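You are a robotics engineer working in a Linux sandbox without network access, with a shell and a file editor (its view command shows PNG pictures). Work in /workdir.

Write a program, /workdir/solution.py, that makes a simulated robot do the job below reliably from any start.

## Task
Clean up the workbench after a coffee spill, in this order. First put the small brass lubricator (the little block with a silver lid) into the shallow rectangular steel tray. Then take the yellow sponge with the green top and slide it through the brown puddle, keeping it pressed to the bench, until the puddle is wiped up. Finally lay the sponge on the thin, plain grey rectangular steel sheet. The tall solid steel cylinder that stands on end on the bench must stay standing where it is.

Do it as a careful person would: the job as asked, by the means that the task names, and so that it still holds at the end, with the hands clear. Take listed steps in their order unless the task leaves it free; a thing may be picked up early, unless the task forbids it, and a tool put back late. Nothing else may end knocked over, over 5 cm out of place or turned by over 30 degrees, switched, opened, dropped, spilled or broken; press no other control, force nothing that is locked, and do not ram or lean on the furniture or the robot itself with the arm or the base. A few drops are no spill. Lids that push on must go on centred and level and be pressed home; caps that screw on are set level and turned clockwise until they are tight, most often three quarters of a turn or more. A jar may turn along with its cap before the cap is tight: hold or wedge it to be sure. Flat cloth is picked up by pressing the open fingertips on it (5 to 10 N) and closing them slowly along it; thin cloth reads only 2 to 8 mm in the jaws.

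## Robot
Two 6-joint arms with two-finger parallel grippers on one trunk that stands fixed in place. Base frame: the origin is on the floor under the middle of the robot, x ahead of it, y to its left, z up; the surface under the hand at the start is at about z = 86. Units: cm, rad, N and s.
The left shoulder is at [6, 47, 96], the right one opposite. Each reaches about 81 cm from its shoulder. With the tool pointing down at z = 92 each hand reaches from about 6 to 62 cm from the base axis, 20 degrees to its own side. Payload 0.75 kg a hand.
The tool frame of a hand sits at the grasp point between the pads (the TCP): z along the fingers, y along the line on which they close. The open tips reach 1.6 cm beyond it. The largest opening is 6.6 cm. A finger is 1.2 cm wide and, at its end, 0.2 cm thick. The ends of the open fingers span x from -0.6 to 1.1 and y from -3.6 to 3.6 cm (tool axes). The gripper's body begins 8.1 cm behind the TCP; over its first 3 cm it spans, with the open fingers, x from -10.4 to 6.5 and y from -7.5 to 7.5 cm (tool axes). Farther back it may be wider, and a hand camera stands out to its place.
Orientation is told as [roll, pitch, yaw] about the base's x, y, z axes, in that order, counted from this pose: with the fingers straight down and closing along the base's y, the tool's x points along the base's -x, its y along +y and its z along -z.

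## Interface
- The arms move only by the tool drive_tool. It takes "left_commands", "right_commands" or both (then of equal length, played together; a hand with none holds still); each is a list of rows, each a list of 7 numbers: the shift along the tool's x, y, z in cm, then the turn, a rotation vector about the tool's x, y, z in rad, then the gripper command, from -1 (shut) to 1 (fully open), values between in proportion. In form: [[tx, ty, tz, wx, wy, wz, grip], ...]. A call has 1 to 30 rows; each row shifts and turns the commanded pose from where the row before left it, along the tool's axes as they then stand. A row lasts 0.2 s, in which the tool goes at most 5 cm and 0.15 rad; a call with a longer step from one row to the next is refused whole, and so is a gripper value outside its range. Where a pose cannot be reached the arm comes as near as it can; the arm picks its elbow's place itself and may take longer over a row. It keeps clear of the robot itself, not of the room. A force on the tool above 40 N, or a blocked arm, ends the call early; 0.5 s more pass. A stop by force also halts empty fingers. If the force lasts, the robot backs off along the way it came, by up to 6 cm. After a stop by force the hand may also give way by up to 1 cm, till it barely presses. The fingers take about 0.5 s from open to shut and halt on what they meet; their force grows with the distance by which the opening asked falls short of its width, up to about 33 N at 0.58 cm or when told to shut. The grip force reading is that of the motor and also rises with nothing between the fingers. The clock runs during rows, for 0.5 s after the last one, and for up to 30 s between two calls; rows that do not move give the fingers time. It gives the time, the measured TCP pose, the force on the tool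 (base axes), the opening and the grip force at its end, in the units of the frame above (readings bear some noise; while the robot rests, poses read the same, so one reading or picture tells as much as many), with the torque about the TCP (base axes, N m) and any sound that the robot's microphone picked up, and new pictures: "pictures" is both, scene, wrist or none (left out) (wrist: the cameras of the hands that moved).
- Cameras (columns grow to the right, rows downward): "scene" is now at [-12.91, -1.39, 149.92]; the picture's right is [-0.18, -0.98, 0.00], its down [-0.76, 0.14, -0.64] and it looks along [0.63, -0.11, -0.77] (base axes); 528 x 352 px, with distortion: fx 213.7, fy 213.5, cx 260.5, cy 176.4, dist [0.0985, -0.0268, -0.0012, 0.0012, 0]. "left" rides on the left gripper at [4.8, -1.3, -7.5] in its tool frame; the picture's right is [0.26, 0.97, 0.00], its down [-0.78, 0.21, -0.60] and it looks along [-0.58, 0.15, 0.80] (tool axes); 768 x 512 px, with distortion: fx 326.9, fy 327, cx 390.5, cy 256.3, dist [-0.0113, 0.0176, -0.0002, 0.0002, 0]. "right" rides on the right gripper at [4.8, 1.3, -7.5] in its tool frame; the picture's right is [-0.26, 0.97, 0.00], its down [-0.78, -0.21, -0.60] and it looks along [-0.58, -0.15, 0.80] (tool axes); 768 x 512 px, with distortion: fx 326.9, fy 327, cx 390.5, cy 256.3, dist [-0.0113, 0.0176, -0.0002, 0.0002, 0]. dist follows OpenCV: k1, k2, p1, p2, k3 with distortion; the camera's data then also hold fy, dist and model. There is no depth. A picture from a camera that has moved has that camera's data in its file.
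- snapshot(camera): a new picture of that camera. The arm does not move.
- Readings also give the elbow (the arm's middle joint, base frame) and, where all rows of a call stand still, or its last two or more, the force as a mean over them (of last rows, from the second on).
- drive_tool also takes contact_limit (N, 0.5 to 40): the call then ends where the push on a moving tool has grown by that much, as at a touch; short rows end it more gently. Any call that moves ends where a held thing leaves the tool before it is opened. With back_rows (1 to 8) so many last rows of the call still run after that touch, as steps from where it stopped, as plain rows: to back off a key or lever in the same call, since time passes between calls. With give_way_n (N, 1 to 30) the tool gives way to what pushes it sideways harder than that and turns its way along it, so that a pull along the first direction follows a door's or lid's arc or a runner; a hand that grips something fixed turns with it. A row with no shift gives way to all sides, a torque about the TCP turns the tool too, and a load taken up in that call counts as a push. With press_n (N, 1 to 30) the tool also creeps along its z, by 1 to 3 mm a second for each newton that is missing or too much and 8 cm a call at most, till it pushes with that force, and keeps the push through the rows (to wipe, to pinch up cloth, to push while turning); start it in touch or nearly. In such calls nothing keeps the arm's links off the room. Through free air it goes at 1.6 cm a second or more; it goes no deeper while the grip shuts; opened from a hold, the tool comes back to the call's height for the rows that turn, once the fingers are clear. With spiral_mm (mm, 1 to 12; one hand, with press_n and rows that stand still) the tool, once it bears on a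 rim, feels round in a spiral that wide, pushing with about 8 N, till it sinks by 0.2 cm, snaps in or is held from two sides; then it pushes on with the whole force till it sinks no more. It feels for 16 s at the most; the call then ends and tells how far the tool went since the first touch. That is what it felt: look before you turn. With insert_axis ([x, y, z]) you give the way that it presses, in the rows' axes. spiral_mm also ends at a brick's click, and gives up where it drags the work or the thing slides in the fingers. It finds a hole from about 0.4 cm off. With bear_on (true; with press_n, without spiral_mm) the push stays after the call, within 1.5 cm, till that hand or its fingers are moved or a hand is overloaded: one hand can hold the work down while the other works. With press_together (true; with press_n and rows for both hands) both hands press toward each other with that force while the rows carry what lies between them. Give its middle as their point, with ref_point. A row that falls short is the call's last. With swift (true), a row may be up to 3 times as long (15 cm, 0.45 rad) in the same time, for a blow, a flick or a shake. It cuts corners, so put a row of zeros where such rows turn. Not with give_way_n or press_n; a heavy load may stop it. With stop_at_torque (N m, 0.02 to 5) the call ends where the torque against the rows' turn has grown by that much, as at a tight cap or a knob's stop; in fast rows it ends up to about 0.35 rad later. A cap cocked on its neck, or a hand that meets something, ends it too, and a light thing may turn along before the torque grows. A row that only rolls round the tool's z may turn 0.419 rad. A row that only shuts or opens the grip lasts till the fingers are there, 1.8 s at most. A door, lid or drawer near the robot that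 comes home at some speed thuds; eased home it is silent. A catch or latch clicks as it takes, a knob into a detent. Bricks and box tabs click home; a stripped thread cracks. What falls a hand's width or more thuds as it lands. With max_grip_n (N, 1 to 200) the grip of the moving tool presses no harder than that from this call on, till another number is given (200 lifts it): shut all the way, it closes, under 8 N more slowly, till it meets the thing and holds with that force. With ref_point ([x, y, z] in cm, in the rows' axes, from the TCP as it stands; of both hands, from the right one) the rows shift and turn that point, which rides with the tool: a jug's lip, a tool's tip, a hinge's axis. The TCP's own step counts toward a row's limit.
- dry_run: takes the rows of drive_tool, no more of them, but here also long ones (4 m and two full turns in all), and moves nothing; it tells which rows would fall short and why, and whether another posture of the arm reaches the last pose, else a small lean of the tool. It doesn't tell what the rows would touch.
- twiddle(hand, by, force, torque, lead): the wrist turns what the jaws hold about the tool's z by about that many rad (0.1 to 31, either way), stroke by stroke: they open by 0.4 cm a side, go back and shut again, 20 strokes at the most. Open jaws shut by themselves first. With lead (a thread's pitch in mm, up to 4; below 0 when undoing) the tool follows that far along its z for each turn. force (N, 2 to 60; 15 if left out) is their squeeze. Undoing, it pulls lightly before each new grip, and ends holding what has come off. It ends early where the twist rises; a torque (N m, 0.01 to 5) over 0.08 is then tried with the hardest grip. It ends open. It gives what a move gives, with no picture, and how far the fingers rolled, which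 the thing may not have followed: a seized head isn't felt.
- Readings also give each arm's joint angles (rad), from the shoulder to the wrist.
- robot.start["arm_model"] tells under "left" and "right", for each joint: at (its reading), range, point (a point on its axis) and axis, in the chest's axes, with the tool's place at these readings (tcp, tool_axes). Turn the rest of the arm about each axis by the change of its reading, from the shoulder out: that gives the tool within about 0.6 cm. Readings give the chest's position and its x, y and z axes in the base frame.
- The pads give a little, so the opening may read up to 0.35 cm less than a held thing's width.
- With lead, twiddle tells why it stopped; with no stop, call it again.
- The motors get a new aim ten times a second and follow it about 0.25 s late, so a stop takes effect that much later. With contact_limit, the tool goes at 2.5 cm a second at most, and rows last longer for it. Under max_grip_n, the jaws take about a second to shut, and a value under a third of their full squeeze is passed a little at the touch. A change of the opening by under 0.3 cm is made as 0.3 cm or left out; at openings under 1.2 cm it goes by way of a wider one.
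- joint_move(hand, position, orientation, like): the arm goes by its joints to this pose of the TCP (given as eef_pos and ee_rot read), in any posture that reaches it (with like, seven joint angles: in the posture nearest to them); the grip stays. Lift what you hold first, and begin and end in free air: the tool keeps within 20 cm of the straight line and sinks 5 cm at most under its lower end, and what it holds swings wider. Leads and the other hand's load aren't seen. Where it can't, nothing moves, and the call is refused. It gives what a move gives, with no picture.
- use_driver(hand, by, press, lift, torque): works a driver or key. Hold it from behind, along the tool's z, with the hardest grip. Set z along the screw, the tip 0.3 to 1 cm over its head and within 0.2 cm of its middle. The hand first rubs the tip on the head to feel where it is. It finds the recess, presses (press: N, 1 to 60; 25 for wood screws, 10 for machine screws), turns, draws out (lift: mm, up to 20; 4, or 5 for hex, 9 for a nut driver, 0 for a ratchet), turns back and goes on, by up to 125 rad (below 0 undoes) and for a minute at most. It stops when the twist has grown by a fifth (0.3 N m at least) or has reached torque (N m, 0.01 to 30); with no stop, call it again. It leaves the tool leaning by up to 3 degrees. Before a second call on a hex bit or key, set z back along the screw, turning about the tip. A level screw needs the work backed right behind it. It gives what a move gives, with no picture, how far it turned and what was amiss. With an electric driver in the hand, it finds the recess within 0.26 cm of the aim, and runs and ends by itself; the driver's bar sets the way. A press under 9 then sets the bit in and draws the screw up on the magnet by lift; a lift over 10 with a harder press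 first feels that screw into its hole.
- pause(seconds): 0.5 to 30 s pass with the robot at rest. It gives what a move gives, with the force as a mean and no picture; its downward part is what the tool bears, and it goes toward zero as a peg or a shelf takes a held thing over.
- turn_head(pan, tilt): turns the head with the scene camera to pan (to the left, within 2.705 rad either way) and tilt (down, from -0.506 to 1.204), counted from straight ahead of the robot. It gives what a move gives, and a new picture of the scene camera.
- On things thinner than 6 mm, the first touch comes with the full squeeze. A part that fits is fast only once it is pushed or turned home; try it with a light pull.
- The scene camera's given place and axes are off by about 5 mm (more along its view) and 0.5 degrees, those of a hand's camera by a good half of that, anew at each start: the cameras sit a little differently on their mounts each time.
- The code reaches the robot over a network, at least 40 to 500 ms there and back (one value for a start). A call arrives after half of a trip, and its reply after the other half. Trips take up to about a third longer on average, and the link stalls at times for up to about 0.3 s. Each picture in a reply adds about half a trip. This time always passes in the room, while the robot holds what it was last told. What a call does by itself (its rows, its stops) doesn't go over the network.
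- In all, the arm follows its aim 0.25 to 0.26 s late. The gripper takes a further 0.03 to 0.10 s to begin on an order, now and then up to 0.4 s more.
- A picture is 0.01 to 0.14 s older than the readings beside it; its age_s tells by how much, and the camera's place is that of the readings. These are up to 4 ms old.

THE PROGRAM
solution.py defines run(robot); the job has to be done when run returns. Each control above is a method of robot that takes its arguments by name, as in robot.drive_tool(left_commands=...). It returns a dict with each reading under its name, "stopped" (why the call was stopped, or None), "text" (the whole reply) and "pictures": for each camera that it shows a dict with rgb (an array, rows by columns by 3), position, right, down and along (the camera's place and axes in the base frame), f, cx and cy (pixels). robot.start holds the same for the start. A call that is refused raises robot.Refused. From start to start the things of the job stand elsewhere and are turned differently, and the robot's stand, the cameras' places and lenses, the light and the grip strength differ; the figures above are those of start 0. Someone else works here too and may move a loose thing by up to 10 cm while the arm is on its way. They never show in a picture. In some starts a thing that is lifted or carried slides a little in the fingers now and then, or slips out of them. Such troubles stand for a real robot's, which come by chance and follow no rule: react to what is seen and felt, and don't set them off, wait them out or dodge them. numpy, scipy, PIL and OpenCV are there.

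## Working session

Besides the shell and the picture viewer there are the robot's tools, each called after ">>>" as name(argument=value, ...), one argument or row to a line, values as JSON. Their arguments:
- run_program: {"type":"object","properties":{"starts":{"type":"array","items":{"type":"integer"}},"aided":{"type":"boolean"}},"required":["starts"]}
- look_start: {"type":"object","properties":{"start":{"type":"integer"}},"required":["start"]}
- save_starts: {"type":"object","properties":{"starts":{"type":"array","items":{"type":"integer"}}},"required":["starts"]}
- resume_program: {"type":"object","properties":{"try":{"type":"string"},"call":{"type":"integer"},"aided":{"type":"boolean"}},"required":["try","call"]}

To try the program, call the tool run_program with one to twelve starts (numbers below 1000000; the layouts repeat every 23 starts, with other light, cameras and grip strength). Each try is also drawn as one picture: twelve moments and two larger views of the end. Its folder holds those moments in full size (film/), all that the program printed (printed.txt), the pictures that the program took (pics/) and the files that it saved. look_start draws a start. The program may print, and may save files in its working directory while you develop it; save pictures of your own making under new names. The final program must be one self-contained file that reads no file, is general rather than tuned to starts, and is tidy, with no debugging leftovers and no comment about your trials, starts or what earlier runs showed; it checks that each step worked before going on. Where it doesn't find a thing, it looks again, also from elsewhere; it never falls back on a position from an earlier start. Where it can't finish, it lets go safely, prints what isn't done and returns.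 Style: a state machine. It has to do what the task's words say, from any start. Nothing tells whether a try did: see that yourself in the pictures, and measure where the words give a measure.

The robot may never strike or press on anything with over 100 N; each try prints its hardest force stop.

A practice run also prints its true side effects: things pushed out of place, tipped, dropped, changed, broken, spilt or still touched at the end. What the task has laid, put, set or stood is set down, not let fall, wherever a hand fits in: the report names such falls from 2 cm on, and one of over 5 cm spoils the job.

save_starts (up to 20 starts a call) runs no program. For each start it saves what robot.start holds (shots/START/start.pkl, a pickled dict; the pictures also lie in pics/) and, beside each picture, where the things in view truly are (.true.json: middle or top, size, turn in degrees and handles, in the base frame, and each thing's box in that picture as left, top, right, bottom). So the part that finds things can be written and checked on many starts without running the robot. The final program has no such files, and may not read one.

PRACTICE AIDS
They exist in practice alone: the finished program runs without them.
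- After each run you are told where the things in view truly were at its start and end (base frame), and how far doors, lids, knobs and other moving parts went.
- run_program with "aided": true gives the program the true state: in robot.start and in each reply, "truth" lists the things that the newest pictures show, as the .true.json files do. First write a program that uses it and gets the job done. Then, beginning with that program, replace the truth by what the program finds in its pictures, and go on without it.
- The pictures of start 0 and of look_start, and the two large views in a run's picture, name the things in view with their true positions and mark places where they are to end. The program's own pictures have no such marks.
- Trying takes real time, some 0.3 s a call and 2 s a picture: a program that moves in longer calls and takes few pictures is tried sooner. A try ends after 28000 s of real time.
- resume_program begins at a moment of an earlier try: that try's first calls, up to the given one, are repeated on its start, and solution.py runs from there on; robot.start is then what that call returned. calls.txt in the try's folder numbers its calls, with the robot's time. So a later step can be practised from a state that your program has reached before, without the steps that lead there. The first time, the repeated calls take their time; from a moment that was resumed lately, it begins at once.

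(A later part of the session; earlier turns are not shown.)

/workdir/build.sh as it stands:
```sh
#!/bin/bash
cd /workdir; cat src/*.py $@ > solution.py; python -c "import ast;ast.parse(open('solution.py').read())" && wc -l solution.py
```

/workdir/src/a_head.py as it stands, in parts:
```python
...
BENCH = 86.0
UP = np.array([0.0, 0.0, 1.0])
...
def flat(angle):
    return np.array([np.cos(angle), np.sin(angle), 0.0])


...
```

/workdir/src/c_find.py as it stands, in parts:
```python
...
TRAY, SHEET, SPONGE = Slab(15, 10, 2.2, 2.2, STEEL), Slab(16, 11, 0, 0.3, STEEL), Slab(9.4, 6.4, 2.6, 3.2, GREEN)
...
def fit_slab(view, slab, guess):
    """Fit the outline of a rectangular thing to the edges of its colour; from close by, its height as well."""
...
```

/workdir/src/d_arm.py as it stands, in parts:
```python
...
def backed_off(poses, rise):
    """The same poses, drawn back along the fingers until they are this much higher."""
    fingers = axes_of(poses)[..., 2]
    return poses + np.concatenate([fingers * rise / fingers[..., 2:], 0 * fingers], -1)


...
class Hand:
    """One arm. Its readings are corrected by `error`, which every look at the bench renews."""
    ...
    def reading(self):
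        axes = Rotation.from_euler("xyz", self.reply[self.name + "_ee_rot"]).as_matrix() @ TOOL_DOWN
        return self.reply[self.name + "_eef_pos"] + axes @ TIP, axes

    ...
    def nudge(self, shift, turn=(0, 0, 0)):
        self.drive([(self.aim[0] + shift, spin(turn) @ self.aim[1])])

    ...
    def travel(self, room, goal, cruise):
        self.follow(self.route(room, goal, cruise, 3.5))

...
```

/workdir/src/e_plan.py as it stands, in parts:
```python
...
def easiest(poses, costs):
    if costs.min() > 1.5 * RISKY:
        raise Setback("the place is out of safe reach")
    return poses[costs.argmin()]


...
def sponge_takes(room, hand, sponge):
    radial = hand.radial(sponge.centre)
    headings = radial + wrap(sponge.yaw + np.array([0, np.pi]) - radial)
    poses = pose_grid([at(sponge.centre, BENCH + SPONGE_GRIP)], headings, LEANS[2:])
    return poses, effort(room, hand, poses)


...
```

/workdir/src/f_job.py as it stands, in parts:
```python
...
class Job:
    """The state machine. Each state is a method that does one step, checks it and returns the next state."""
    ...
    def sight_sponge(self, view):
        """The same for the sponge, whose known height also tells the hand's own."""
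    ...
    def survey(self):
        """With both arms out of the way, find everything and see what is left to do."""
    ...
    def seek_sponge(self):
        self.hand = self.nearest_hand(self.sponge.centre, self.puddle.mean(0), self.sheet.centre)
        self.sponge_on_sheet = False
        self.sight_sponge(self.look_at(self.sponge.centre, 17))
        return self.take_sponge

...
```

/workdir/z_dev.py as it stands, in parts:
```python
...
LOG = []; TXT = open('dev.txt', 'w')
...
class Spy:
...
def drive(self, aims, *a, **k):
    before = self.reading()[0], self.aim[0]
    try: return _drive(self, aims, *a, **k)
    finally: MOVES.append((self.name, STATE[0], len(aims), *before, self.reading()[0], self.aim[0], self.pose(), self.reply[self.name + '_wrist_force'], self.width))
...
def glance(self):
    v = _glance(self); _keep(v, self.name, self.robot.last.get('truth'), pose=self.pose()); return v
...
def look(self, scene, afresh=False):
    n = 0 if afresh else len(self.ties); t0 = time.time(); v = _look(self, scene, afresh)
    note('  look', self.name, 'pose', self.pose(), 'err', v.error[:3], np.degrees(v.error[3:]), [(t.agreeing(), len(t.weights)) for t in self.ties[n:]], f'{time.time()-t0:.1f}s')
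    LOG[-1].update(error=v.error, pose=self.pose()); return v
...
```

```bash
cd /workdir && cat src/b_view.py src/c_find.py
```

```text
# ---------------------------------------------------------------- cameras

class View:
    """A picture with its camera. `error` (shift, turn about `pivot`) corrects the pose that was read."""

    def __init__(self, picture, pivot=None, position=None):
        self.rgb = picture["rgb"].astype(np.float32)
        self.matrix = np.array([[picture["f"], 0, picture["cx"]],
                                [0, picture.get("fy", picture["f"]), picture["cy"]], [0, 0, 1.0]])
        self.dist = np.array(picture.get("dist", np.zeros(5)), float)
        self.read_axes = spin(rotvec(np.array([picture["right"], picture["down"], picture["along"]], float).T))
        self.read_position = np.array(picture["position"] if position is None else position, float)
        self.on_hand = pivot is not None
        self.pivot = np.array(pivot, float) if self.on_hand else self.read_position
        self.correct(np.zeros(6))
        self.clear = self._not_robot()

    def _not_robot(self):
        value = cv2.blur(self.rgb.max(2), (5, 5))
        if not self.on_hand:
            return np.ones(value.shape, np.float32)
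        red, green, blue = np.moveaxis(cv2.blur(self.rgb, (5, 5)), -1, 0)
        grey = (red - blue < 0.3 * value + 4) & (green - np.maximum(red, blue) < 0.12 * value + 2)
        dark = grey & (value < 0.42 * np.percentile(value, 85))
        dark = cv2.morphologyEx(dark.astype(np.uint8), cv2.MORPH_OPEN, np.ones((11, 11), np.uint8))
        return 1 - cv2.dilate(dark, np.ones((13, 13), np.uint8)).astype(np.float32)

    def placed(self, error):
        turn = spin(error[3:])
        return turn @ self.read_axes, self.pivot + error[:3] + turn @ (self.read_position - self.pivot)

    def correct(self, error):
        self.error = np.array(error, float)
        self.axes, self.position = self.placed(self.error)

    @property
    def height(self):
        return self.position[2] - BENCH

    def pixels(self, local):
        """Pixels of points that are given in the camera's own axes."""
        depth = np.maximum(local[..., 2], 1e-3)
        x, y = np.clip(local[..., 0] / depth, -1.8, 1.8), np.clip(local[..., 1] / depth, -1.8, 1.8)
        k1, k2, p1, p2, k3 = self.dist
        r2 = np.minimum(x * x + y * y, 2.6)
        gain = 1 + r2 * (k1 + r2 * (k2 + r2 * k3))
        u = x * gain + 2 * p1 * x * y + p2 * (r2 + 2 * x * x)
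        v = y * gain + p1 * (r2 + 2 * y * y) + 2 * p2 * x * y
        return np.stack([u, v], -1) * self.matrix.diagonal()[:2] + self.matrix[:2, 2]

    def project(self, points):
        return self.pixels((np.asarray(points, float) - self.position) @ self.axes)

    def sample(self, image, points):
        return lookup(image, self.project(points))

    def sees(self, points):
        return self.sample(self.clear, points) > 0.99

    def drop(self, points, z):
        """Where the lines of sight through these points cross the height z."""
        rays = np.asarray(points, float) - self.position
        return self.position + rays * (z - self.position[2]) / rays[..., 2:]

    def tints(self):
        """Logarithms of red over green, blue over green, and green, counted from the bare bench's."""
        red, green, blue = np.moveaxis(np.log(cv2.GaussianBlur(self.rgb, (0, 0), 0.6) + 4), -1, 0)
        tints = np.stack([red - green, blue - green, green], -1)
        grid = bench_grid((28, -45), (60, 42), 0.7)
        samples = self.sample(tints, grid)[self.sees(grid)]
        if len(samples) < 50:
            samples = tints[::8, ::8].reshape(-1, 3)
        warmth = samples[:, 0] - samples[:, 1]
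        return tints - np.median(samples[np.abs(warmth - np.percentile(warmth, 70)) < 0.15], axis=0)

    def texture(self, grid, step):
        """The bench's fine pattern as seen from straight above, and where it is in sight."""
        image = np.log(self.rgb + 12)
        blur = 0.4 * step * self.matrix[0, 0] / self.height
        if blur > 0.5:
            image = cv2.GaussianBlur(image, (0, 0), blur)
        seen = self.sees(grid) & (np.linalg.norm(grid[..., :2] - self.position[:2], axis=-1) < 2.2 * self.height)
        weight = seen.astype(np.float32)
        top = self.sample(image, grid) * weight[..., None]
        fine, wide = (cv2.GaussianBlur(top, (0, 0), s) / (cv2.GaussianBlur(weight, (0, 0), s)[..., None] + 1e-4)
                      for s in (0.9, 4.0))
        return (fine - wide) * weight[..., None], seen


class Ties:
    """Patches of the bench that two views both show."""

    def __init__(self, old, new, step, reach, half=12):
        self.old, self.new, self.height = old, new, new.height
        grid = bench_grid(np.maximum(new.position[:2] - 2.2 * new.height, [19, -70]),
                          np.minimum(new.position[:2] + 2.2 * new.height, [68, 70]), step)
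        (first, seen_first), (second, seen_second) = old.texture(grid, step), new.texture(grid, step)
        n = int(np.ceil(reach / step))
        first = cv2.copyMakeBorder(first, n, n, n, n, cv2.BORDER_CONSTANT)
        both = seen_first & seen_second
        found = []
        for i, j in itertools.product(*(range(half, size - half, half) for size in both.shape)):
            patch = np.s_[i - half:i + half + 1, j - half:j + half + 1]
            if both[patch].mean() < 0.85:
                continue
            window = first[i - half:i + half + 1 + 2 * n, j - half:j + half + 1 + 2 * n]
            peak = self._peak(cv2.matchTemplate(window, second[patch], cv2.TM_CCOEFF_NORMED))
            if peak:
                found.append([*grid[i, j], *(grid[i, j, :2] + (peak[0] - n) * step), BENCH, *peak[1].ravel() / step])
        found = np.array(found).reshape(-1, 10)
        self.rays = (found[:, 3:6] - old.position) @ old.axes, (found[:, :3] - new.position) @ new.axes
        self.weights = found[:, 6:].reshape(-1, 2, 2)

    @staticmethod
    def _peak(scores):
        """The best match's place and, from the peak's sharpness, its weight in each direction."""
        i, j = np.unravel_index(scores.argmax(), scores.shape)
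        if scores[i, j] < 0.55 or not (0 < i < scores.shape[0] - 1 and 0 < j < scores.shape[1] - 1):
            return None
        q = scores[i - 1:i + 2, j - 1:j + 2].astype(float)
        mixed = (q[0, 2] + q[2, 0] - q[0, 0] - q[2, 2]) / 4
        bend, ways = np.linalg.eigh([[2 * q[1, 1] - q[0, 1] - q[2, 1], mixed],
                                     [mixed, 2 * q[1, 1] - q[1, 0] - q[1, 2]]])
        bend = np.maximum(bend, 1e-4)
        shift = ways @ (ways.T @ [(q[2, 1] - q[0, 1]) / 2, (q[1, 2] - q[1, 0]) / 2] / bend)
        return np.array([i, j]) + np.clip(shift, -1, 1), 3 * (ways * np.sqrt(bend / (1.03 - q[1, 1]))).T

    def gaps(self, errors):
        spots = []
        for view, rays in zip((self.old, self.new), self.rays):
            axes, position = view.placed(errors.get(view, view.error))
            way = rays @ axes.T
            spots.append(position[:2] + way[:, :2] * (BENCH - position[2]) / np.minimum(way[:, 2:], -1e-3))
        return (spots[0] - spots[1]) * self.height / (position[2] - BENCH)

    def misfit(self, errors):
        return np.einsum("nij,nj->ni", self.weights, self.gaps(errors))

    def agreeing(self):
        return int((np.linalg.norm(self.misfit({}), axis=1) < 2).sum())


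def adjust(views, ties, softness):
    """Correct the poses of these hand views until their patches of the bench coincide."""
    def residuals(x):
        errors = dict(zip(views, x.reshape(-1, 6)))
        parts = [error / [0.7, 0.7, 0.7, 0.08, 0.08, 0.08] for error in errors.values()]
        for tie in ties:
            misfit = tie.misfit(errors)
            size = (misfit ** 2).sum(1, keepdims=True) / softness ** 2 + 1e-9
            parts.append((misfit * np.sqrt(np.log1p(size) / size)).ravel())
        return np.concatenate(parts)

    fit = least_squares(residuals, np.concatenate([view.error for view in views]), max_nfev=25,
                        x_scale=np.tile([1, 1, 1, 0.05, 0.05, 0.05], len(views)))
    for view, error in zip(views, fit.x.reshape(-1, 6)):
        view.correct(error)


def turn_to_match(ties):
    """Turn a hand view about the fingertips to where most of its patches vote for."""
    view = ties.new
    gaps = ties.gaps({})
    slopes = np.stack([(ties.gaps({view: view.error + 0.01 * way}) - gaps) / 0.01 for way in np.eye(6)[3:]], -1)
    turns = np.radians(list(itertools.product(range(-10, 11), repeat=3)))
    left = gaps + np.einsum("nij,kj->kni", slopes, turns)
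    votes = np.exp(-(left ** 2).sum(-1) / 0.7).sum(1) - np.linalg.norm(turns, axis=1)
    view.correct(view.error + np.r_[0, 0, 0, turns[votes.argmax()]])


FINGER_OUTLINE = np.array([[1.42, 4.53, -1.0], [0.93, 3.3, 1.6], [-0.12, 3.3, 1.6], [-0.98, 3.52, -1.0]])


def camera_mount(views, place, axes):
    """Where a hand's camera sits in the tool frame, from the outline of the open fingertips."""
    lens = views[0]
    share = np.linspace(0.08, 0.92, 14)[:, None]
    points, normals = [], []
    for outline in (FINGER_OUTLINE, FINGER_OUTLINE * [1, -1, 1]):
        corners = lens.pixels((outline - place) @ axes)
        for k in range(3):
            normal = (corners[k + 1] - corners[k])[::-1] * [1, -1]
            normal *= np.sign(normal @ (corners[k:k + 2].mean(0) - corners.mean(0))) / np.linalg.norm(normal)
            points.append(outline[k] + share * (outline[k + 1] - outline[k]))
            normals.append(np.tile(normal, (len(share), 1)))
    points, normals = np.concatenate(points), np.concatenate(normals)
    values = [np.log(view.rgb.max(2) + 10) for view in views]

    def score(places, scale):
        uv = lens.pixels((points - places[:, None]) @ axes)
        out = normals * max(0.8, 5 * scale)
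        return sum(np.tanh((lookup(value, uv + out) - lookup(value, uv - out)) / 0.7).mean(1) for value in values)

    rough, _ = climb(score, place, 0.13, 1, span=7)
    return climb(score, rough, 0.13, 5, span=2)[0]


# ---------------------------------------------------------------- finding things

STEEL, GREEN, BROWN, SHAFT = (-0.22, 0.32), (-0.63, 0.0), (0.26, -0.06), (-0.03, 0.05, -0.45)
TABLE = bench_grid((18, -70), (80, 62), 0.5)


class Slab:
    """A rectangular thing: its size, the heights between which it shows its colour, and that colour."""

    def __init__(self, length, width, low, high, colour):
        self.half, self.low, self.high, self.colour = np.array([length, width]) / 2, BENCH + low, BENCH + high, colour


TRAY, SHEET, SPONGE = Slab(15, 10, 2.2, 2.2, STEEL), Slab(16, 11, 0, 0.3, STEEL), Slab(9.4, 6.4, 2.6, 3.2, GREEN)
TRAY_FLOOR = BENCH + 0.4
BILLET_RADIUS, BILLET_TOP = 2.0, BENCH + 14


class Found:
    """Where a thing is: its middle, the bearing of its long side, and how well the picture bears that out."""

    def __init__(self, centre, yaw, score):
        self.centre, self.yaw, self.score = np.array(centre, float), float(yaw), float(score)

    def local(self, points):
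        return ((np.asarray(points, float) - self.centre) @ spin([0, 0, self.yaw]))[..., :2]

    def outside(self, points, half):
        """Distance of points from the outline; below zero within it."""
        excess = np.abs(self.local(points)) - half
        return np.linalg.norm(np.maximum(excess, 0), axis=-1) + np.minimum(excess.max(-1), 0)


def patch_of(x, y, z, step):
    return bench_grid((x[0], y[0]), (x[1] + 1e-6, y[1] + 1e-6), step, z).reshape(-1, 3)


def lay_out(rows, points):
    """Model points (x, y, height) for each row (x, y, yaw), or for one found thing."""
    if isinstance(rows, Found):
        return lay_out(np.array([[*rows.centre[:2], rows.yaw]]), points)[0]
    cos, sin = np.cos(rows[:, 2:3]), np.sin(rows[:, 2:3])
    x, y, z = np.moveaxis(points, -1, 0)
    return np.stack([rows[:, :1] + cos * x - sin * y, rows[:, 1:2] + sin * x + cos * y, z + 0 * cos], -1)


def peaks(response, grid, count, spacing):
    response, found = response.copy(), []
    for _ in range(count):
        index = np.unravel_index(response.argmax(), response.shape)
        found.append((grid[index], float(response[index]), index))
        response[np.linalg.norm(grid[..., :2] - grid[index][:2], axis=-1) < spacing] = -9
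    return found


def likeness(view, colour):
    """One at this colour, zero at the bench's and at any other."""
    gap = np.linalg.norm(view.tints[..., :2] - np.float32(colour), axis=-1)
    return np.clip(1.25 - 1.4 * gap / np.float32(np.linalg.norm(colour)), 0, 1)


def fit_slab(view, slab, guess):
    """Fit the outline of a rectangular thing to the edges of its colour; from close by, its height as well."""
    image = likeness(view, slab.colour)
    normals = np.repeat([[0, 1, 0], [0, -1, 0], [1, 0, 0], [-1, 0, 0]], [14, 14, 9, 9], axis=0)
    along = np.concatenate([np.linspace(-0.78, 0.78, count) for count in (14, 14, 9, 9)])[:, None]
    edge = (normals + along * np.abs(normals[:, [1, 0, 2]])) * [*slab.half, 0]
    facing = (guess.local(view.position) - edge[:, :2]) * normals[:, :2]
    edge[:, 2] = np.where(facing.sum(1) > 0, slab.low, slab.high)
    pixel = np.linalg.norm(view.position - guess.centre) / view.matrix[0, 0]
    sight = (guess.centre - view.position) / (guess.centre - view.position)[2]

    def contrast(rows, width):
        inner, outer = (view.project(lay_out(rows, edge + way * normals) + rows[:, 3:, None] * sight)
                        for way in (-width, width))
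        seen = lookup(view.clear, inner) * lookup(view.clear, outer)
        return (lookup(image, inner) - lookup(image, outer)) * seen, seen

    steps = np.array([0.5, 0.5, 0.06, 0.4 if view.height < 20 else 0])
    best, _ = climb(lambda rows, scale: contrast(rows, max(1.5 * pixel, 0.5 * scale))[0].mean(1),
                    [*guess.centre[:2], guess.yaw, 0], steps, 6, span=2)
    edges, seen = contrast(best[None], 1.5 * pixel + 0.1)
    return Found(at(best, slab.high) + best[3] * sight, best[2], edges.sum() / max(seen.sum(), 0.6 * seen.size))


def find_slabs(view, slab, count=1):
    """The likeliest places of a rectangular thing anywhere in the picture."""
    grid = TABLE + [0, 0, (slab.low + slab.high) / 2 - BENCH]
    top = view.sample(likeness(view, slab.colour), grid)
    patch = bench_grid((-11, -11), (11.1, 11.1), 0.5)
    yaws = np.arange(0, np.pi, np.pi / 24)
    responses = []
    for yaw in yaws:
        gap = Found((0, 0, 0), yaw, 0).outside(patch, slab.half)
        inner, ring = gap < 0, (gap > 0.5) & (gap < 2)
        responses.append(cv2.filter2D(top, -1, inner / inner.sum() - ring / ring.sum()))
    responses = np.array(responses)
    return [fit_slab(view, slab, Found(point, yaws[responses[(np.s_[:], *index)].argmax()], value))
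            for point, value, index in peaks(responses.max(0), grid, count, 10) if value > 0.45]


def track_slab(view, slab, last):
    """Find a rectangular thing again, where it was or a hand's breadth from there."""
    fits = [fit_slab(view, slab, last)] + find_slabs(view, slab, 2)
    best = max((fit for fit in fits if apart(fit.centre, last.centre) < 14), key=lambda fit: fit.score)
    return best if best.score > 0.35 else None


def moved_slab(view, slab, last):
    """The place of a partly hidden thing: the known one, unless it clearly shows somewhere else."""
    found = track_slab(view, slab, last)
    return found if found and found.score > 0.55 and apart(found.centre, last.centre) > 2 else last


def find_steel(view):
    """The tray and the sheet, each or None. The sheet is evenly lit, while the tray's walls shade its inside."""
    inside = patch_of((-6.9, 6.9), (-4.6, 4.6), BENCH + 0.6, 0.4)
    trays, sheets = [], []
    for thing in find_slabs(view, SHEET, 3):
        if view.sample(view.tints[..., 2], lay_out(thing, inside)).std() < 0.06:
            sheets.append(thing)
        else:
            trays.append(fit_slab(view, TRAY, thing))
    return [max((thing for thing in kind if thing.score > 0.4), key=lambda thing: thing.score, default=None)
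            for kind in (trays, sheets)]


def find_billet(view):
    """The standing cylinder: a light steel top on a dull shaft that is darker than the bench round its foot."""
    steel, light = likeness(view, STEEL), view.tints[..., 2]
    dull = np.exp(-(((view.tints - np.float32(SHAFT)) / np.float32([0.12, 0.2, 0.22])) ** 2).sum(-1))
    ring = np.array([flat(angle) for angle in np.arange(8) * np.pi / 4])
    heights = np.linspace(BENCH + 0.7, BILLET_TOP - 3, 8)[:, None] * UP

    def score(rows, _):
        foot = np.c_[rows, np.zeros(len(rows))][:, None]
        away = (foot - view.position) * [1, 1, 0]
        away /= np.linalg.norm(away, axis=-1, keepdims=True)
        across = np.cross(UP, away)

        def step(inner, outer):
            rise = view.sample(light, foot + outer) - view.sample(light, foot + inner)
            return np.tanh(np.maximum(rise, -rise - 0.25) / 0.3).mean(1)

        outline = sum(step(heights[:5] + 1.4 * way, heights[:5] + 2.6 * way) for way in (across, -across))
        outline += step(heights[0] - 2 * away, BENCH * UP - 2.8 * away)
        shaft = sum(view.sample(dull, foot + heights + gap * across).mean(1) for gap in (-1.2, 0, 1.2)) / 3
        lid = view.sample(steel, foot + BILLET_TOP * UP + 1.3 * ring).mean(1)
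        return shaft * (0.3 + outline) / 3.3 * (0.2 + 0.8 * lid)

    spots = TABLE[TABLE[..., 0] < 72][:, :2]
    best, top = climb(score, spots[score(spots, 1).argmax()], 0.25, 2)
    return Found(at(best, BENCH), 0, top) if top > 0.3 else None


def fit_lid(view, near, floor):
    """The upright lubricator by the two silver plates of its lid; its yaw points to the brighter one."""
    steel, z = likeness(view, STEEL), floor + 3
    plates = [patch_of(x, (-0.8, 0.8), z, 0.2) for x in ((-1.15, -0.75), (-0.05, 0.35))]
    gap = patch_of((-0.4, -0.4), (-0.8, 0.8), z, 0.2)
    border = np.concatenate([patch_of((x, x), (-0.8, 0.8), z, 0.2) for x in (-1.6, 0.8)]
                            + [patch_of((-1.2, 0.4), (y, y), z, 0.2) for y in (-1.25, 1.25)])

    def mean(image, rows, points):
        return view.sample(image, lay_out(rows, points)).mean(1)

    def score(rows, _):
        lid = np.minimum(*(mean(steel, rows, plate) for plate in plates))
        return lid - 0.4 * mean(steel, rows, gap) - 0.8 * mean(steel, rows, border)

    rows = np.array([[*(near + 0.4 * flat(yaw))[:2], yaw] for yaw in np.arange(12) * np.pi / 12])
    fits = [climb(score, row, np.array([0.15, 0.15, 0.12]), 3, span=2) for row in rows[np.argsort(-score(rows, 1))[:4]]]
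    best, top = max(fits, key=lambda fit: fit[1])
    if np.subtract(*(mean(view.tints[..., 2], best[None], plate) for plate in plates)) > 0:
        best = np.array([*(best - 0.8 * flat(best[2]))[:2], best[2] + np.pi])
    return Found(at(best, floor + 1.5), best[2], top)


def find_lid(view, near, radius, floor=BENCH):
    grid = bench_grid(near[:2] - radius - 2, near[:2] + radius + 2, 0.2, floor + 3)
    steel = view.sample(likeness(view, STEEL) * view.clear, grid)
    response = 1.5 * cv2.blur(steel, (9, 9)) - 2 * cv2.blur(steel, (21, 21))
    fits = [fit_lid(view, point, floor) for point, value, _ in peaks(response, grid, 5, 2) if value > 0.15]
    return max(fits, key=lambda fit: fit.score, default=None)


def find_block(view, near, radius):
    found = find_lid(view, near, radius)
    return found if found and found.score > 0.52 else None


def brass_in_tray(view, tray):
    """Whether a lump of brass, with steel all round it, shows through the tray's opening."""
    grid = bench_grid(tray.centre[:2] - 12, tray.centre[:2] + 12, 0.2, TRAY.high)
    warmth = view.sample(view.tints[..., 0] - view.tints[..., 1], grid)
    brass = ((warmth > -0.2) & view.sees(grid) & (tray.outside(grid, TRAY.half) < -0.6)).astype(np.uint8)
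    _, labels, stats, middles = cv2.connectedComponentsWithStats(cv2.morphologyEx(brass, cv2.MORPH_CLOSE, np.ones((5, 5))))
    return any(2.5 < area * 0.04 < 20 and tray.outside(grid[int(i), int(j)], TRAY.half) < -1.3
               for area, (j, i) in zip(stats[1:, cv2.CC_STAT_AREA], middles[1:]))


def block_candidates(view, count=4):
    """Small dark things on bare bench, those with a silver top first."""
    light = view.sample(view.tints[..., 2], TABLE + UP)
    warmth = view.sample(view.tints[..., 0] - view.tints[..., 1], TABLE + UP)
    lid = cv2.blur(view.sample(likeness(view, STEEL), TABLE + 3 * UP), (3, 3))
    patch = np.linalg.norm(bench_grid((-5, -5), (5.1, 5.1), 0.5)[..., :2], axis=-1)
    ring = ((patch > 3) & (patch < 4.5)).astype(np.float32)
    bare = cv2.filter2D(((light > -0.35) & (np.abs(warmth) < 0.2)).astype(np.float32), -1, ring / ring.sum())
    dark = np.clip(-cv2.blur(light, (3, 3)), 0, 0.6)
    response = (dark + 0.5 * lid) * bare ** 2 * (TABLE[..., 0] < 66) * (np.abs(TABLE[..., 1]) < 45)
    return [Found(point, 0, value) for point, value, _ in peaks(response, TABLE + 1.5 * UP, count, 5) if value > 0.25]


def wetness(view, points):
    """One where coffee stands, less where only a film is left; shadows and grey stains give zero."""
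    tints = view.sample(view.tints, points)
    return np.minimum((tints[..., 0] - 0.02) / 0.2, -tints[..., 2] / 0.35) * view.sees(points)


def find_puddle(view):
    """Points of the bench that the puddle covers, or None."""
    grid = bench_grid((20, -45), (68, 45), 0.4)
    wet = cv2.morphologyEx((wetness(view, grid) > 0.45).astype(np.uint8), cv2.MORPH_CLOSE, np.ones((3, 3)))
    count, labels, stats, _ = cv2.connectedComponentsWithStats(wet)
    areas = stats[1:, cv2.CC_STAT_AREA] * 0.16
    return grid[labels == 1 + areas.argmax()] if count > 1 and areas.max() > 15 else None


def remains(view, puddle):
    """What is still wet where the puddle was, or None."""
    grid = bench_grid(puddle.min(0)[:2] - 3, puddle.max(0)[:2] + 3, 0.3)
    wet = (wetness(view, grid) > 0.3) & within(grid, puddle, 1.5)
    return grid[wet] if wet.sum() * 0.09 > 0.4 else None


def within(grid, points, radius):
    return cKDTree(np.reshape(points, (-1, 3))[:, :2]).query(grid[..., :2])[0] < radius


def room_map(mask):
    """For each cell of TABLE, the distance to the nearest marked one; below zero within the marked ones."""
    mask = mask.astype(np.uint8)
    return 0.5 * (cv2.distanceTransform(1 - mask, cv2.DIST_L2, 5) - cv2.distanceTransform(mask, cv2.DIST_L2, 5))


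def room_at(room, points):
    cells = (np.asarray(points)[..., :2] - TABLE[0, 0, :2]) / 0.5
    return lookup(room, np.clip(cells, 0, np.array(room.shape) - 1)[..., ::-1])


def clutter(view):
    """Cells of TABLE that are not bare bench, and among them those of dark machinery, which may stand tall."""
    tints = view.sample(view.tints, TABLE)
    odd = (np.linalg.norm(tints[..., :2], axis=-1) > 0.2) | (tints[..., 2] < -0.6)
    dark = (tints[..., 2] < -0.3) & (tints[..., 1] - tints[..., 0] > 0.25)
    return odd, cv2.morphologyEx(dark.astype(np.uint8), cv2.MORPH_OPEN, np.ones((3, 3))) > 0
```

```bash
cd /workdir && cat z_dev.py e_sp.py e_rel.py; cat lg.py t29.py data.py load.py; ls runs
```

```text
# ---- dev instrumentation
import pickle, time, traceback
np.set_printoptions(precision=2, suppress=True, linewidth=200)
LOG = []; TXT = open('dev.txt', 'w')
def note(*a): print(*a, file=TXT, flush=True)
class Spy:
    def __init__(s, robot): s._r = robot; s.start = robot.start; s.Refused = robot.Refused; s.n = 0; s.t = 0
    def __getattr__(s, k):
        f = getattr(s._r, k)
        def g(**kw):
            r = f(**kw); s.n += 1; s.t = r.get('time', s.t); s.last = r
            if k == 'drive_tool':
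                h = 'left' if 'left_commands' in kw else 'right'
                note(f"  #{s.n} t={s.t:.1f} {h[0]} n={len(kw[h+'_commands'])} p={np.array(r[h+'_eef_pos'])} F={r[h+'_wrist_force']} w={r[h+'_gripper_width']} gf={r[h+'_grasp_force']}", r['stopped'] or '', [l for l in r['text'].split('\n') if 'sound' in l or 'short' in l] or '')
            return r
        return g
def _wrap_state(name):
    f = getattr(Job, name)
    def g(self):
        note(f'== {name} #{self.robot.n} t={self.robot.t:.0f}'); STATE[0] = name; SEQ.append(name); return f(self)
    g.__name__ = name; setattr(Job, name, g)
STATE = ['']; SEQ = []
for _n in STATES if 'STATES' in globals() else ('survey', 'review', 'seek_block', 'take_block', 'put_block', 'seek_sponge', 'take_sponge', 'wipe', 'check_wipe', 'lay_sponge', 'put_back', 'let_go'): _wrap_state(_n)
def _keep(v, kind, truth, **k):
    LOG.append(dict(kind=kind, state=STATE[0], pic=dict(rgb=v.rgb.astype(np.uint8), f=v.matrix[0,0], fy=v.matrix[1,1], cx=v.matrix[0,2], cy=v.matrix[1,2], dist=v.dist, position=v.read_position, right=v.read_axes[:,0], down=v.read_axes[:,1], along=v.read_axes[:,2]), pivot=v.pivot if v.on_hand else None, error=v.error, truth=truth, **k))
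_drive = Hand.drive
MOVES = []
def drive(self, aims, *a, **k):
    before = self.reading()[0], self.aim[0]
    try: return _drive(self, aims, *a, **k)
    finally: MOVES.append((self.name, STATE[0], len(aims), *before, self.reading()[0], self.aim[0], self.pose(), self.reply[self.name + '_wrist_force'], self.width))
Hand.drive = drive
_look = Hand.look
_glance = Hand.glance
def glance(self):
    v = _glance(self); _keep(v, self.name, self.robot.last.get('truth'), pose=self.pose()); return v
Hand.glance = glance
def look(self, scene, afresh=False):
    n = 0 if afresh else len(self.ties); t0 = time.time(); v = _look(self, scene, afresh)
    note('  look', self.name, 'pose', self.pose(), 'err', v.error[:3], np.degrees(v.error[3:]), [(t.agreeing(), len(t.weights)) for t in self.ties[n:]], f'{time.time()-t0:.1f}s')
    LOG[-1].update(error=v.error, pose=self.pose()); return v
Hand.look = look
_head = Job.head_view
def head_view(self, *a):
    v = _head(self, *a); _keep(v, 'scene', self.robot.last.get('truth')); return v
Job.head_view = head_view
def _trace(name):
    f = globals()[name]
    def g(*a, **k):
        r = f(*a, **k)
        note('  ', name, (r.centre, round(np.degrees(r.yaw)), round(r.score, 2)) if isinstance(r, Found) else r if r is None or len(r) <= 6 and np.ndim(r) == 1 else len(r))
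        if name == 'plan_wipe': LOG.append(dict(kind='wipe', path=r.copy(), wet=a[2], things=a[3]))
        return r
    globals()[name] = g
for _n in ('track_slab', 'find_block', 'matched', 'remains', 'plan_wipe'): _trace(_n)
def run(robot):
    spy = Spy(robot)
    try: Job(spy).run()
    except Exception: traceback.print_exc(); note(traceback.format_exc())
    finally: pickle.dump(LOG, open('log.pkl', 'wb')); pickle.dump(MOVES, open('moves.pkl', 'wb')); print(' '.join(SEQ), f't={spy.t:.0f}')

CONFIGS = [(1.1, 4.7, 'side'), (1.5, 4.7, 'side'), (1.1, 5.0, 'side'), (1.5, 4.7, 'long'), (1.1, 4.4, 'side'), (1.9, 4.7, 'side'), (1.5, 4.3, 'side')]
def run(robot):
    global SPONGE_GRIP
    robot = Spy(robot); job = Job(robot); out = open('exp.txt', 'w'); ims = []
    _d = Hand.drive
    def tolerant(self, *a, **k):
        try: _d(self, *a, **k)
        except Setback as e:
            if 'left the tool' not in str(e): raise
            print('STOP', end=' ', file=out)
    Hand.drive = tolerant
    def show(tag, keep=False):
        h = job.hand; F = h.reply['left_wrist_force'][2]; gf = h.reply['left_grasp_force']
        r = robot.snapshot(camera='left'); t = [t for t in r.get('truth', []) if t['name'] == 'sponge'][0]
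        if keep: ims.append(cv2.resize(r['pictures']['left']['rgb'], (256, 171), interpolation=cv2.INTER_AREA))
        print(f"{tag}[tip {h.pose()[2]-86:.1f} w{h.width:.1f} g{gf:.0f} F{F:.0f} c{t['centre'][2]-86:.1f} h{t['top_z']-t['centre'][2]:.1f}]", end=' ', file=out, flush=True)
    try:
        for SPONGE_GRIP, opening, mode in CONFIGS:
            print('\n', SPONGE_GRIP, opening, mode, end=': ', file=out)
            job.block_in_tray = True; job.survey()
            def grasp(goal, *a):
                job.hand.lower(goal); job.hand.grip(opening); job.taken_at = job.hand.pose()
            job.grasp = grasp
            s = job.seek_sponge()
            while s == job.take_sponge: s = s()
            h = job.hand; home = job.taken_at.copy(); show('grip', True)
            h.rise(home[2] + 4); h.drive([], rest=15); show('up', True)
            h.lower(backed_off(home, -0.7), last=1.4, push=7); show('press')
            p = h.pose(); way = np.r_[flat(p[3] + (np.pi / 2 if mode == 'side' else 0)), 0, 0, 0]
            if way[:2] @ (np.array([36, 15]) - p[:2]) < 0: way = -way
            for k in range(2):
                h.glide(line(p, p + 8 * way, 1.2)); k and show('out', True)
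                h.glide(line(p + 8 * way, p, 1.2)); k and show('back', True)
            h.rise(home[2] + 4); show('up', True)
            h.lower(home, last=1.2, push=5); job.taken_at = None; h.grip(JAWS); show('open')
            h.rise(BENCH + 4.2, 0.55); show('off', True); h.rise(BENCH + 6); show('clear')
    except Exception: traceback.print_exc()
    ims += [ims[0] * 0] * (-len(ims) % 6)
    cv2.imwrite('mont.png', np.vstack([np.hstack(ims[i:i + 6]) for i in range(0, len(ims), 6)])[..., ::-1])

np.set_printoptions(precision=2, suppress=True, linewidth=200)
def mkhand(robot, name):
    h = Hand.__new__(Hand); h.robot, h.name, h.reply = robot, name, robot.start
    h.shoulder = np.array([6.0, 47.0 if name == "left" else -47.0, 96.0]); h.error = np.zeros(6); h.opening = 0; h.views, h.ties = [], []
    h.aim = h.reading(); return h
def run(robot):
    h = mkhand(robot, 'left'); f = open('dev.txt', 'w'); ims = []
    def show(tag):
        r = robot.snapshot(camera='left'); t = [t for t in r.get('truth', []) if t['name'] == 'sponge']
        ims.append(r['pictures']['left']['rgb'])
        print(tag, h.pose(), h.width, h.reply['left_wrist_force'], t, file=f, flush=True)
    show('held')
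    h.grip(5.5); show('5.5')
    h.grip(6.2); show('6.2')
    h.grip(JAWS); show('open')
    h.drive([], rest=10); show('wait')
    track = h.pose()
    for i in range(10):
        h.step_along(track, 0.5); show(f'up{i}')
    ims = [cv2.resize(i, (384, 256), interpolation=cv2.INTER_AREA) for i in ims] + [np.zeros((256, 384, 3), np.uint8)] * (-len(ims) % 4)
    cv2.imwrite('mont.png', np.vstack([np.hstack(ims[i:i + 4]) for i in range(0, len(ims), 4)])[..., ::-1])
# usage: lg.py rundir [cols scale] [indices/filters]
import sys
from data import *
d=sys.argv[1]; L=[e for e in pickle.load(open(f'runs/{d}/log.pkl','rb')) if 'pic' in e]
cols=int(sys.argv[2]); sc=float(sys.argv[3]); sel=sys.argv[4:]
ims=[]
for i,e in enumerate(L):
    if sel and str(i) not in sel and e['state'] not in sel and e['kind'] not in sel: continue
    im=cv2.resize(e['pic']['rgb'],(int(768*sc),int(512*sc)),interpolation=cv2.INTER_AREA); cv2.putText(im,f"{i} {e['state']}",(3,15),0,.5,(255,255,0),1); ims.append(im)
tile(ims,cols)
from data import *
import sys
for d in sys.argv[1:]:
    M=pickle.load(open(f'runs/{d}/moves.pkl','rb')); print(d); last=None
    for m in M:
        if m[1] in ('take_sponge','wipe','check_wipe','lay_sponge') and m[0]=='left':
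            if m[1]!=last: print('\n ',m[1][:6],end=' '); last=m[1]
            if m[1]=='take_sponge' and m[9]>6.4: continue
            print(f'{m[7][2]-86:.1f}/{m[9]:.1f}/{m[8][2]:.0f}',end=' ')
    print()
import pickle,glob,re,numpy as np,cv2
from dev import shot
np.set_printoptions(precision=2,suppress=True,linewidth=200)
def logs():
    out={0:pickle.load(open('runs/004_start0/log.pkl','rb'))}
    for f in sorted(glob.glob('runs/00[67]_start*/log.pkl')):
        out[int(re.search(r'start(\d+)',f).group(1))]=pickle.load(open(f,'rb'))
    return dict(sorted(out.items()))
def scene_of(L): return [r for r in L if r['tag']=='scene'][0]['pictures']['scene']
def topview(v,lo,hi,step,z=86,img=None):
    from numpy import stack,meshgrid,arange
    X,Y=meshgrid(arange(hi[0],lo[0],-step),arange(hi[1],lo[1],-step),indexing='ij')
    return v.sample(v.rgb if img is None else img,stack([X,Y,np.full(X.shape,float(z))],-1))
def tile(ims,cols,f='v/m1.png'):
    ims=[np.clip(i,0,255).astype(np.uint8) for i in ims]
    ims=[i if i.ndim==3 else np.dstack([i]*3) for i in ims]
    while len(ims)%cols: ims.append(ims[0]*0)
    cv2.imwrite(f,np.vstack([np.hstack(ims[i:i+cols]) for i in range(0,len(ims),cols)])[...,::-1])
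def handviews(View):
    out={}
    for s,d in pickle.load(open('hv.pkl','rb')).items():
        vs=[]
        for pic,piv,pos,err,t in d['views']:
            v=View(pic,piv,pos); v.correct(err); v.truth=t; vs.append(v)
        out[s]=vs
    return out
def crop(v,c,r=4,n=160,img=None):
    uv=v.project(c); d=np.linalg.norm(v.position-c); h=v.matrix[0,0]*r/d
    M=np.array([[h*2/n,0,uv[0]-h],[0,h*2/n,uv[1]-h]])
    return np.ascontiguousarray(np.clip(cv2.warpAffine(v.rgb if img is None else img,M,(n,n),flags=cv2.INTER_LINEAR|cv2.WARP_INVERSE_MAP),0,255).astype(np.uint8)),lambda P:(v.project(P)-uv+h)*n/2/h
from data import *
import time,glob
for f in sorted(glob.glob('src/*.py')): exec(open(f).read())
def scenes():
    return {s:(View(scene_of(L)),{t['name']:t for t in [r for r in L if r['tag']=='scene'][0]['truth']}) for s,L in logs().items()}
def runlog(d):
    L=pickle.load(open(f'runs/{d}/log.pkl','rb'))
    for e in L:
        if 'pic' in e:
            v=View(e['pic'],e['pivot']); v.correct(e['error']); e['view']=v; e['T']={t['name']:t for t in e['truth'] or []}
    return [e for e in L if 'pic' in e],[e for e in L if 'pic' not in e]
003_start0
004_start0
005_start0
006_start1
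006_start10
006_start11
006_start12
006_start2
006_start3
006_start4
006_start5
006_start6
006_start7
006_start8
006_start9
007_start13
007_start14
007_start15
007_start16
007_start17
007_start18
007_start19
007_start20
007_start21
007_start22
008_start0
009_start0
010_start0
011_start1
011_start11
011_start14
011_start16
011_start19
011_start4
012_start4
013_start19
013_start48
013_start49
013_start51
013_start52
013_start53
013_start54
013_start55
013_start56
013_start58
013_start59
013_start61
014_start0
014_start1
015_start0
015_start54
```

```bash
cd /workdir && ls runs/013_start58 runs/013_start58/film runs/014_start0 && cat runs/014_start0/exp.txt; echo; cat runs/014_start1/exp.txt; echo; cat runs/015_start0/exp.txt; echo; cat runs/015_start54/exp.txt; python - <<'E'
import json,glob
for s in (0,1,54):
    for f in glob.glob(f'shots/{s}/pics/*scene*.true.json')+glob.glob(f'shots/{s}/*scene*.true.json'):
        d=json.load(open(f)); print(s,[t for t in (d if isinstance(d,list) else d.get('things',d)) if 'sponge' in str(t)])
E
```

```text
runs/013_start58:
calls.txt
dev.txt
film
film.png
log.pkl
moves.pkl
pics
printed.txt
solution.py

runs/013_start58/film:
00_0s.png
01_21s.png
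02_43s.png
03_65s.png
04_89s.png
05_113s.png
06_136s.png
07_162s.png
08_183s.png
09_207s.png
10_222s.png
11_266s.png

runs/014_start0:
calls.txt
dev.txt
exp.txt
film
film.png
pics
printed.txt
solution.py

 1.0 5.5 side: 

 1.0 5.5 side: grip[tip 0.9 w5.4 g3 F4 c1.6 h1.6] up[tip 5.1 w5.4 g4 F-7 c5.7 h1.7] press[tip 0.4 w5.4 g3 F13 c1.6 h1.6] out[tip 0.4 w5.6 g5 F11 c1.6 h1.8] 

 1.1 4.7 side: grip[tip 1.0 w4.8 g6 F3 c1.6 h1.6] up[tip 4.9 w4.8 g5 F-9 c5.4 h1.6] press[tip 0.4 w4.8 g6 F16 c1.5 h1.8] STOP STOP STOP out[tip 0.3 w4.8 g4 F2 c1.6 h1.7] back[tip 0.4 w4.8 g4 F-1 c1.6 h1.7] up[tip 4.7 w4.8 g5 F-11 c5.5 h1.7] open[tip 0.9 w6.6 g0 F2 c1.6 h1.6] off[tip 4.0 w6.6 g0 F-8 c2.0 h2.1] clear[tip 5.9 w6.6 g0 F-11 c3.5 h2.5] 
 1.5 4.7 side: grip[tip 1.4 w4.8 g4 F10 c2.1 h2.5] up[tip 5.5 w4.7 g1 F-8 c4.9 h3.4] press[tip 1.4 w4.7 g2 F19 c2.1 h3.1] STOP out[tip 0.9 w4.7 g0 F9 c2.6 h4.0] back[tip 1.6 w4.5 g0 F14 c1.6 h2.1] up[tip 5.1 w4.7 g0 F-11 c1.6 h1.6] open[tip 1.9 w6.5 g0 F12 c1.5 h1.9] off[tip 4.2 w6.6 g0 F-11 c1.6 h1.6] clear[tip 6.1 w6.6 g0 F-11 c1.6 h1.6] 
 1.1 5.0 side: grip[tip 0.8 w5.0 g3 F8 c2.5 h3.0] up[tip 5.0 w4.9 g0 F-9 c3.5 h3.5] press[tip 0.3 w4.9 g0 F9 c3.3 h3.2] 

 1.1 4.7 side: grip[tip 0.8 w4.7 g0 F4 c3.3 h3.2] up[tip 5.0 w4.7 g0 F-8 c3.3 h3.2] press[tip 0.3 w4.8 g2 F15 c3.3 h3.2] 0 [{'name': 'sponge', 'centre': [38.0, 23.9, 87.6], 'corners': [[43.4, 23.2, 86.3], [36.6, 29.1, 86.3], [32.7, 24.5, 86.3], [39.4, 18.7, 87.7]], 'top_z': 89.2, 'box': [145, 176, 181, 206]}]
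1 [{'name': 'sponge', 'centre': [33.7, 17.5, 87.6], 'corners': [[39.0, 18.3, 87.7], [35.0, 22.7, 86.3], [28.4, 16.7, 86.3], [32.4, 12.3, 86.3]], 'top_z': 89.2, 'box': [112, 194, 158, 230]}]
```

View /workdir/runs/014_start0/mont.png

```text
The path /workdir/runs/014_start0/mont.png does not exist. Please provide a valid path.
```

View /workdir/runs/015_start0/mont.png

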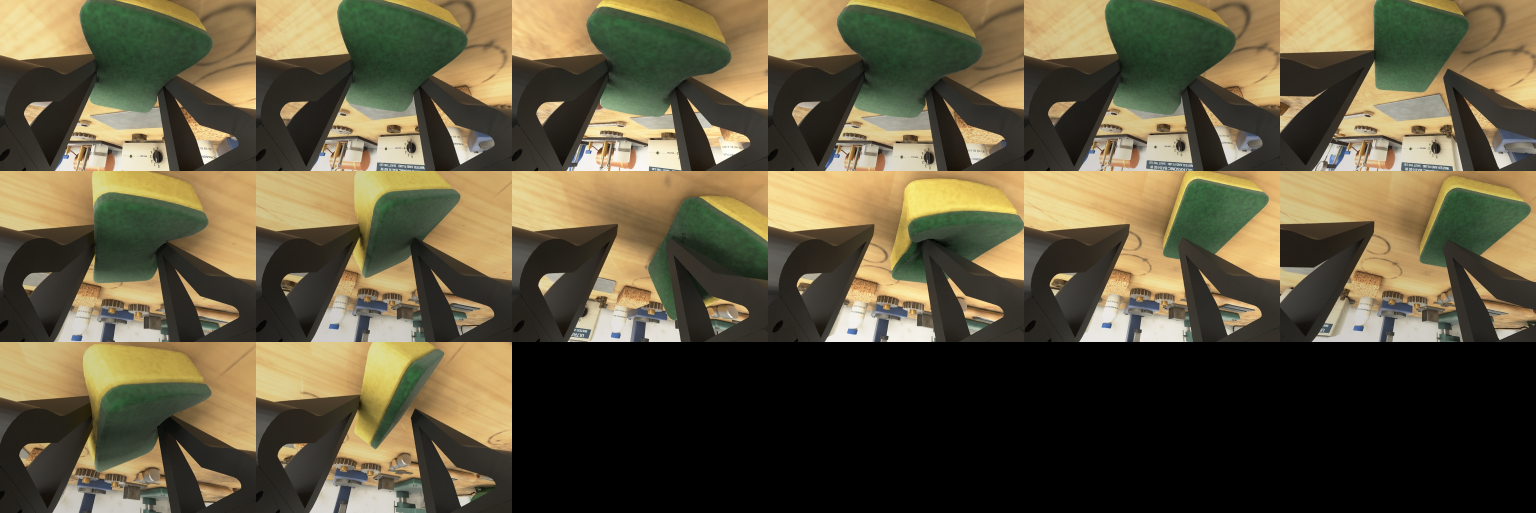

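```bash
cd /workdir
python - <<'E'
import pickle,numpy as np
d=pickle.load(open('shots/0/start.pkl','rb'))
print(d.keys()); 
m=d['arm_model']; print(type(m), m.keys()); print(m['left'])
print({k:v for k,v in d.items() if k not in('pictures','arm_model','text','truth')})
E
cat > e_fr.py <<'E'

def run(robot):
    robot = Spy(robot); job = Job(robot); R = []
    _d = Hand.drive
    def logged(self, *a, **k):
        try: _d(self, *a, **k)
        finally: R.append(dict(name=self.name, tag=TAG[0], aim=self.aim, read=self.reading(), reply={k: v for k, v in self.reply.items() if k.startswith(self.name) or k == 'time'}))
    Hand.drive = logged; TAG = ['']
    try:
        job.block_in_tray = True; job.survey(); job.seek_sponge(); h = job.hand
        goal = easiest(*sponge_takes(job.room, h, job.sponge))
        h.travel(job.room, backed_off(goal, 7), BENCH + 5); job.sight_sponge(h.look(job.scene))
        for name, way in (('z', -UP), ('across', flat(goal[3] + np.pi / 2)), ('along', flat(goal[3]))):
            for sign, n in ((1, 10), (-1, 16), (1, 12)):
                TAG[0] = name
                for i in range(n):
                    h.nudge(0.25 * sign * way)
                    if i % 3 == 2:
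                        v = h.glance(); f = fit_slab(v, SPONGE, job.sponge); R[-1]['seen'] = np.r_[f.centre, f.yaw, f.score]
        TAG[0] = 'rest'
        for i in range(3): h.drive([], rest=10)
    except Exception: traceback.print_exc()
    pickle.dump((robot.start['arm_model'], R), open('fr.pkl', 'wb')); pickle.dump(LOG, open('log.pkl', 'wb'))
E
./build.sh z_dev.py e_fr.py
```

```text
dict_keys(['stopped', 'text', 'time', 'left_eef_pos', 'left_ee_rot', 'left_wrist_force', 'left_torque', 'left_gripper_width', 'left_grasp_force', 'left_joint angles', 'left_elbow', 'right_eef_pos', 'right_ee_rot', 'right_wrist_force', 'right_torque', 'right_gripper_width', 'right_grasp_force', 'right_joint angles', 'right_elbow', 'chest position', 'chest axes', 'head pan, tilt', 'pictures', 'arm_model'])
<class 'dict'> dict_keys(['left', 'right'])
{'at': [1.0458, 0.21747, 0.0, 1.17094, -0.0014, 1.76558, 1.04353], 'range': [[-3.05433, 3.05433], [-1.81514, 1.22173], [0.0, 0.0], [0.03491, 3.10669], [-3.05433, 3.05433], [-1.8326, 2.19911], [-3.05433, 3.05433]], 'point': [[6.0, 47.0, -4.81], [6.0, 47.0, 0.0], [6.0, 47.0, 0.0], [12.16, 36.37, 28.01], [22.02, 19.35, 31.64], [26.95, 10.84, 33.45], [26.89, 10.96, 22.98]], 'axis': [[0.0, 0.0, -1.0], [0.8653, 0.5012, 0.0], [0.0, 0.0, 0.0], [0.8653, 0.5012, 0.0], [-0.4929, 0.851, -0.1814], [0.8652, 0.5014, 0.0014], [0.005, -0.0115, 0.9999]], 'slides': [False, False, False, False, False, False, False], 'tcp': [26.85, 11.07, 13.48], 'tool_axes': [[-1.0, 0.0012, 0.0042], [0.0013, 0.9999, 0.0115], [-0.0042, 0.0115, -0.9999]]}
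{'stopped': None, 'time': 0.0, 'left_eef_pos': [26.85, 11.07, 109.49], 'left_ee_rot': [0.012, 0.003, -0.002], 'left_wrist_force': [0.3, -0.7, 0.5], 'left_torque': [0.05, 0.03, 0.0], 'left_gripper_width': 6.6, 'left_grasp_force': 0.2, 'left_joint angles': [1.045, 0.218, 0.0, 1.171, -0.002, 1.766, 1.044], 'left_elbow': [12.19, 36.39, 124.01], 'right_eef_pos': [31.79, -15.59, 106.82], 'right_ee_rot': [-0.009, 0.007, 0.0], 'right_wrist_force': [0.5, -0.1, 0.6], 'right_torque': [0.05, -0.01, 0.01], 'right_gripper_width': 6.6, 'right_grasp_force': 0.1, 'right_joint angles': [0.883, 0.169, 0.0, 1.326, 0.002, 1.658, 0.883], 'right_elbow': [12.89, -38.52, 124.59], 'chest position': [-0.0, 0.0, 96.01], 'chest axes': [[1.0, -0.0002, 0.0], [0.0002, 1.0, 0.0], [0.0, 0.0, 1.0]], 'head pan, tilt': [-0.176, 0.876]}
1236 solution.py
```

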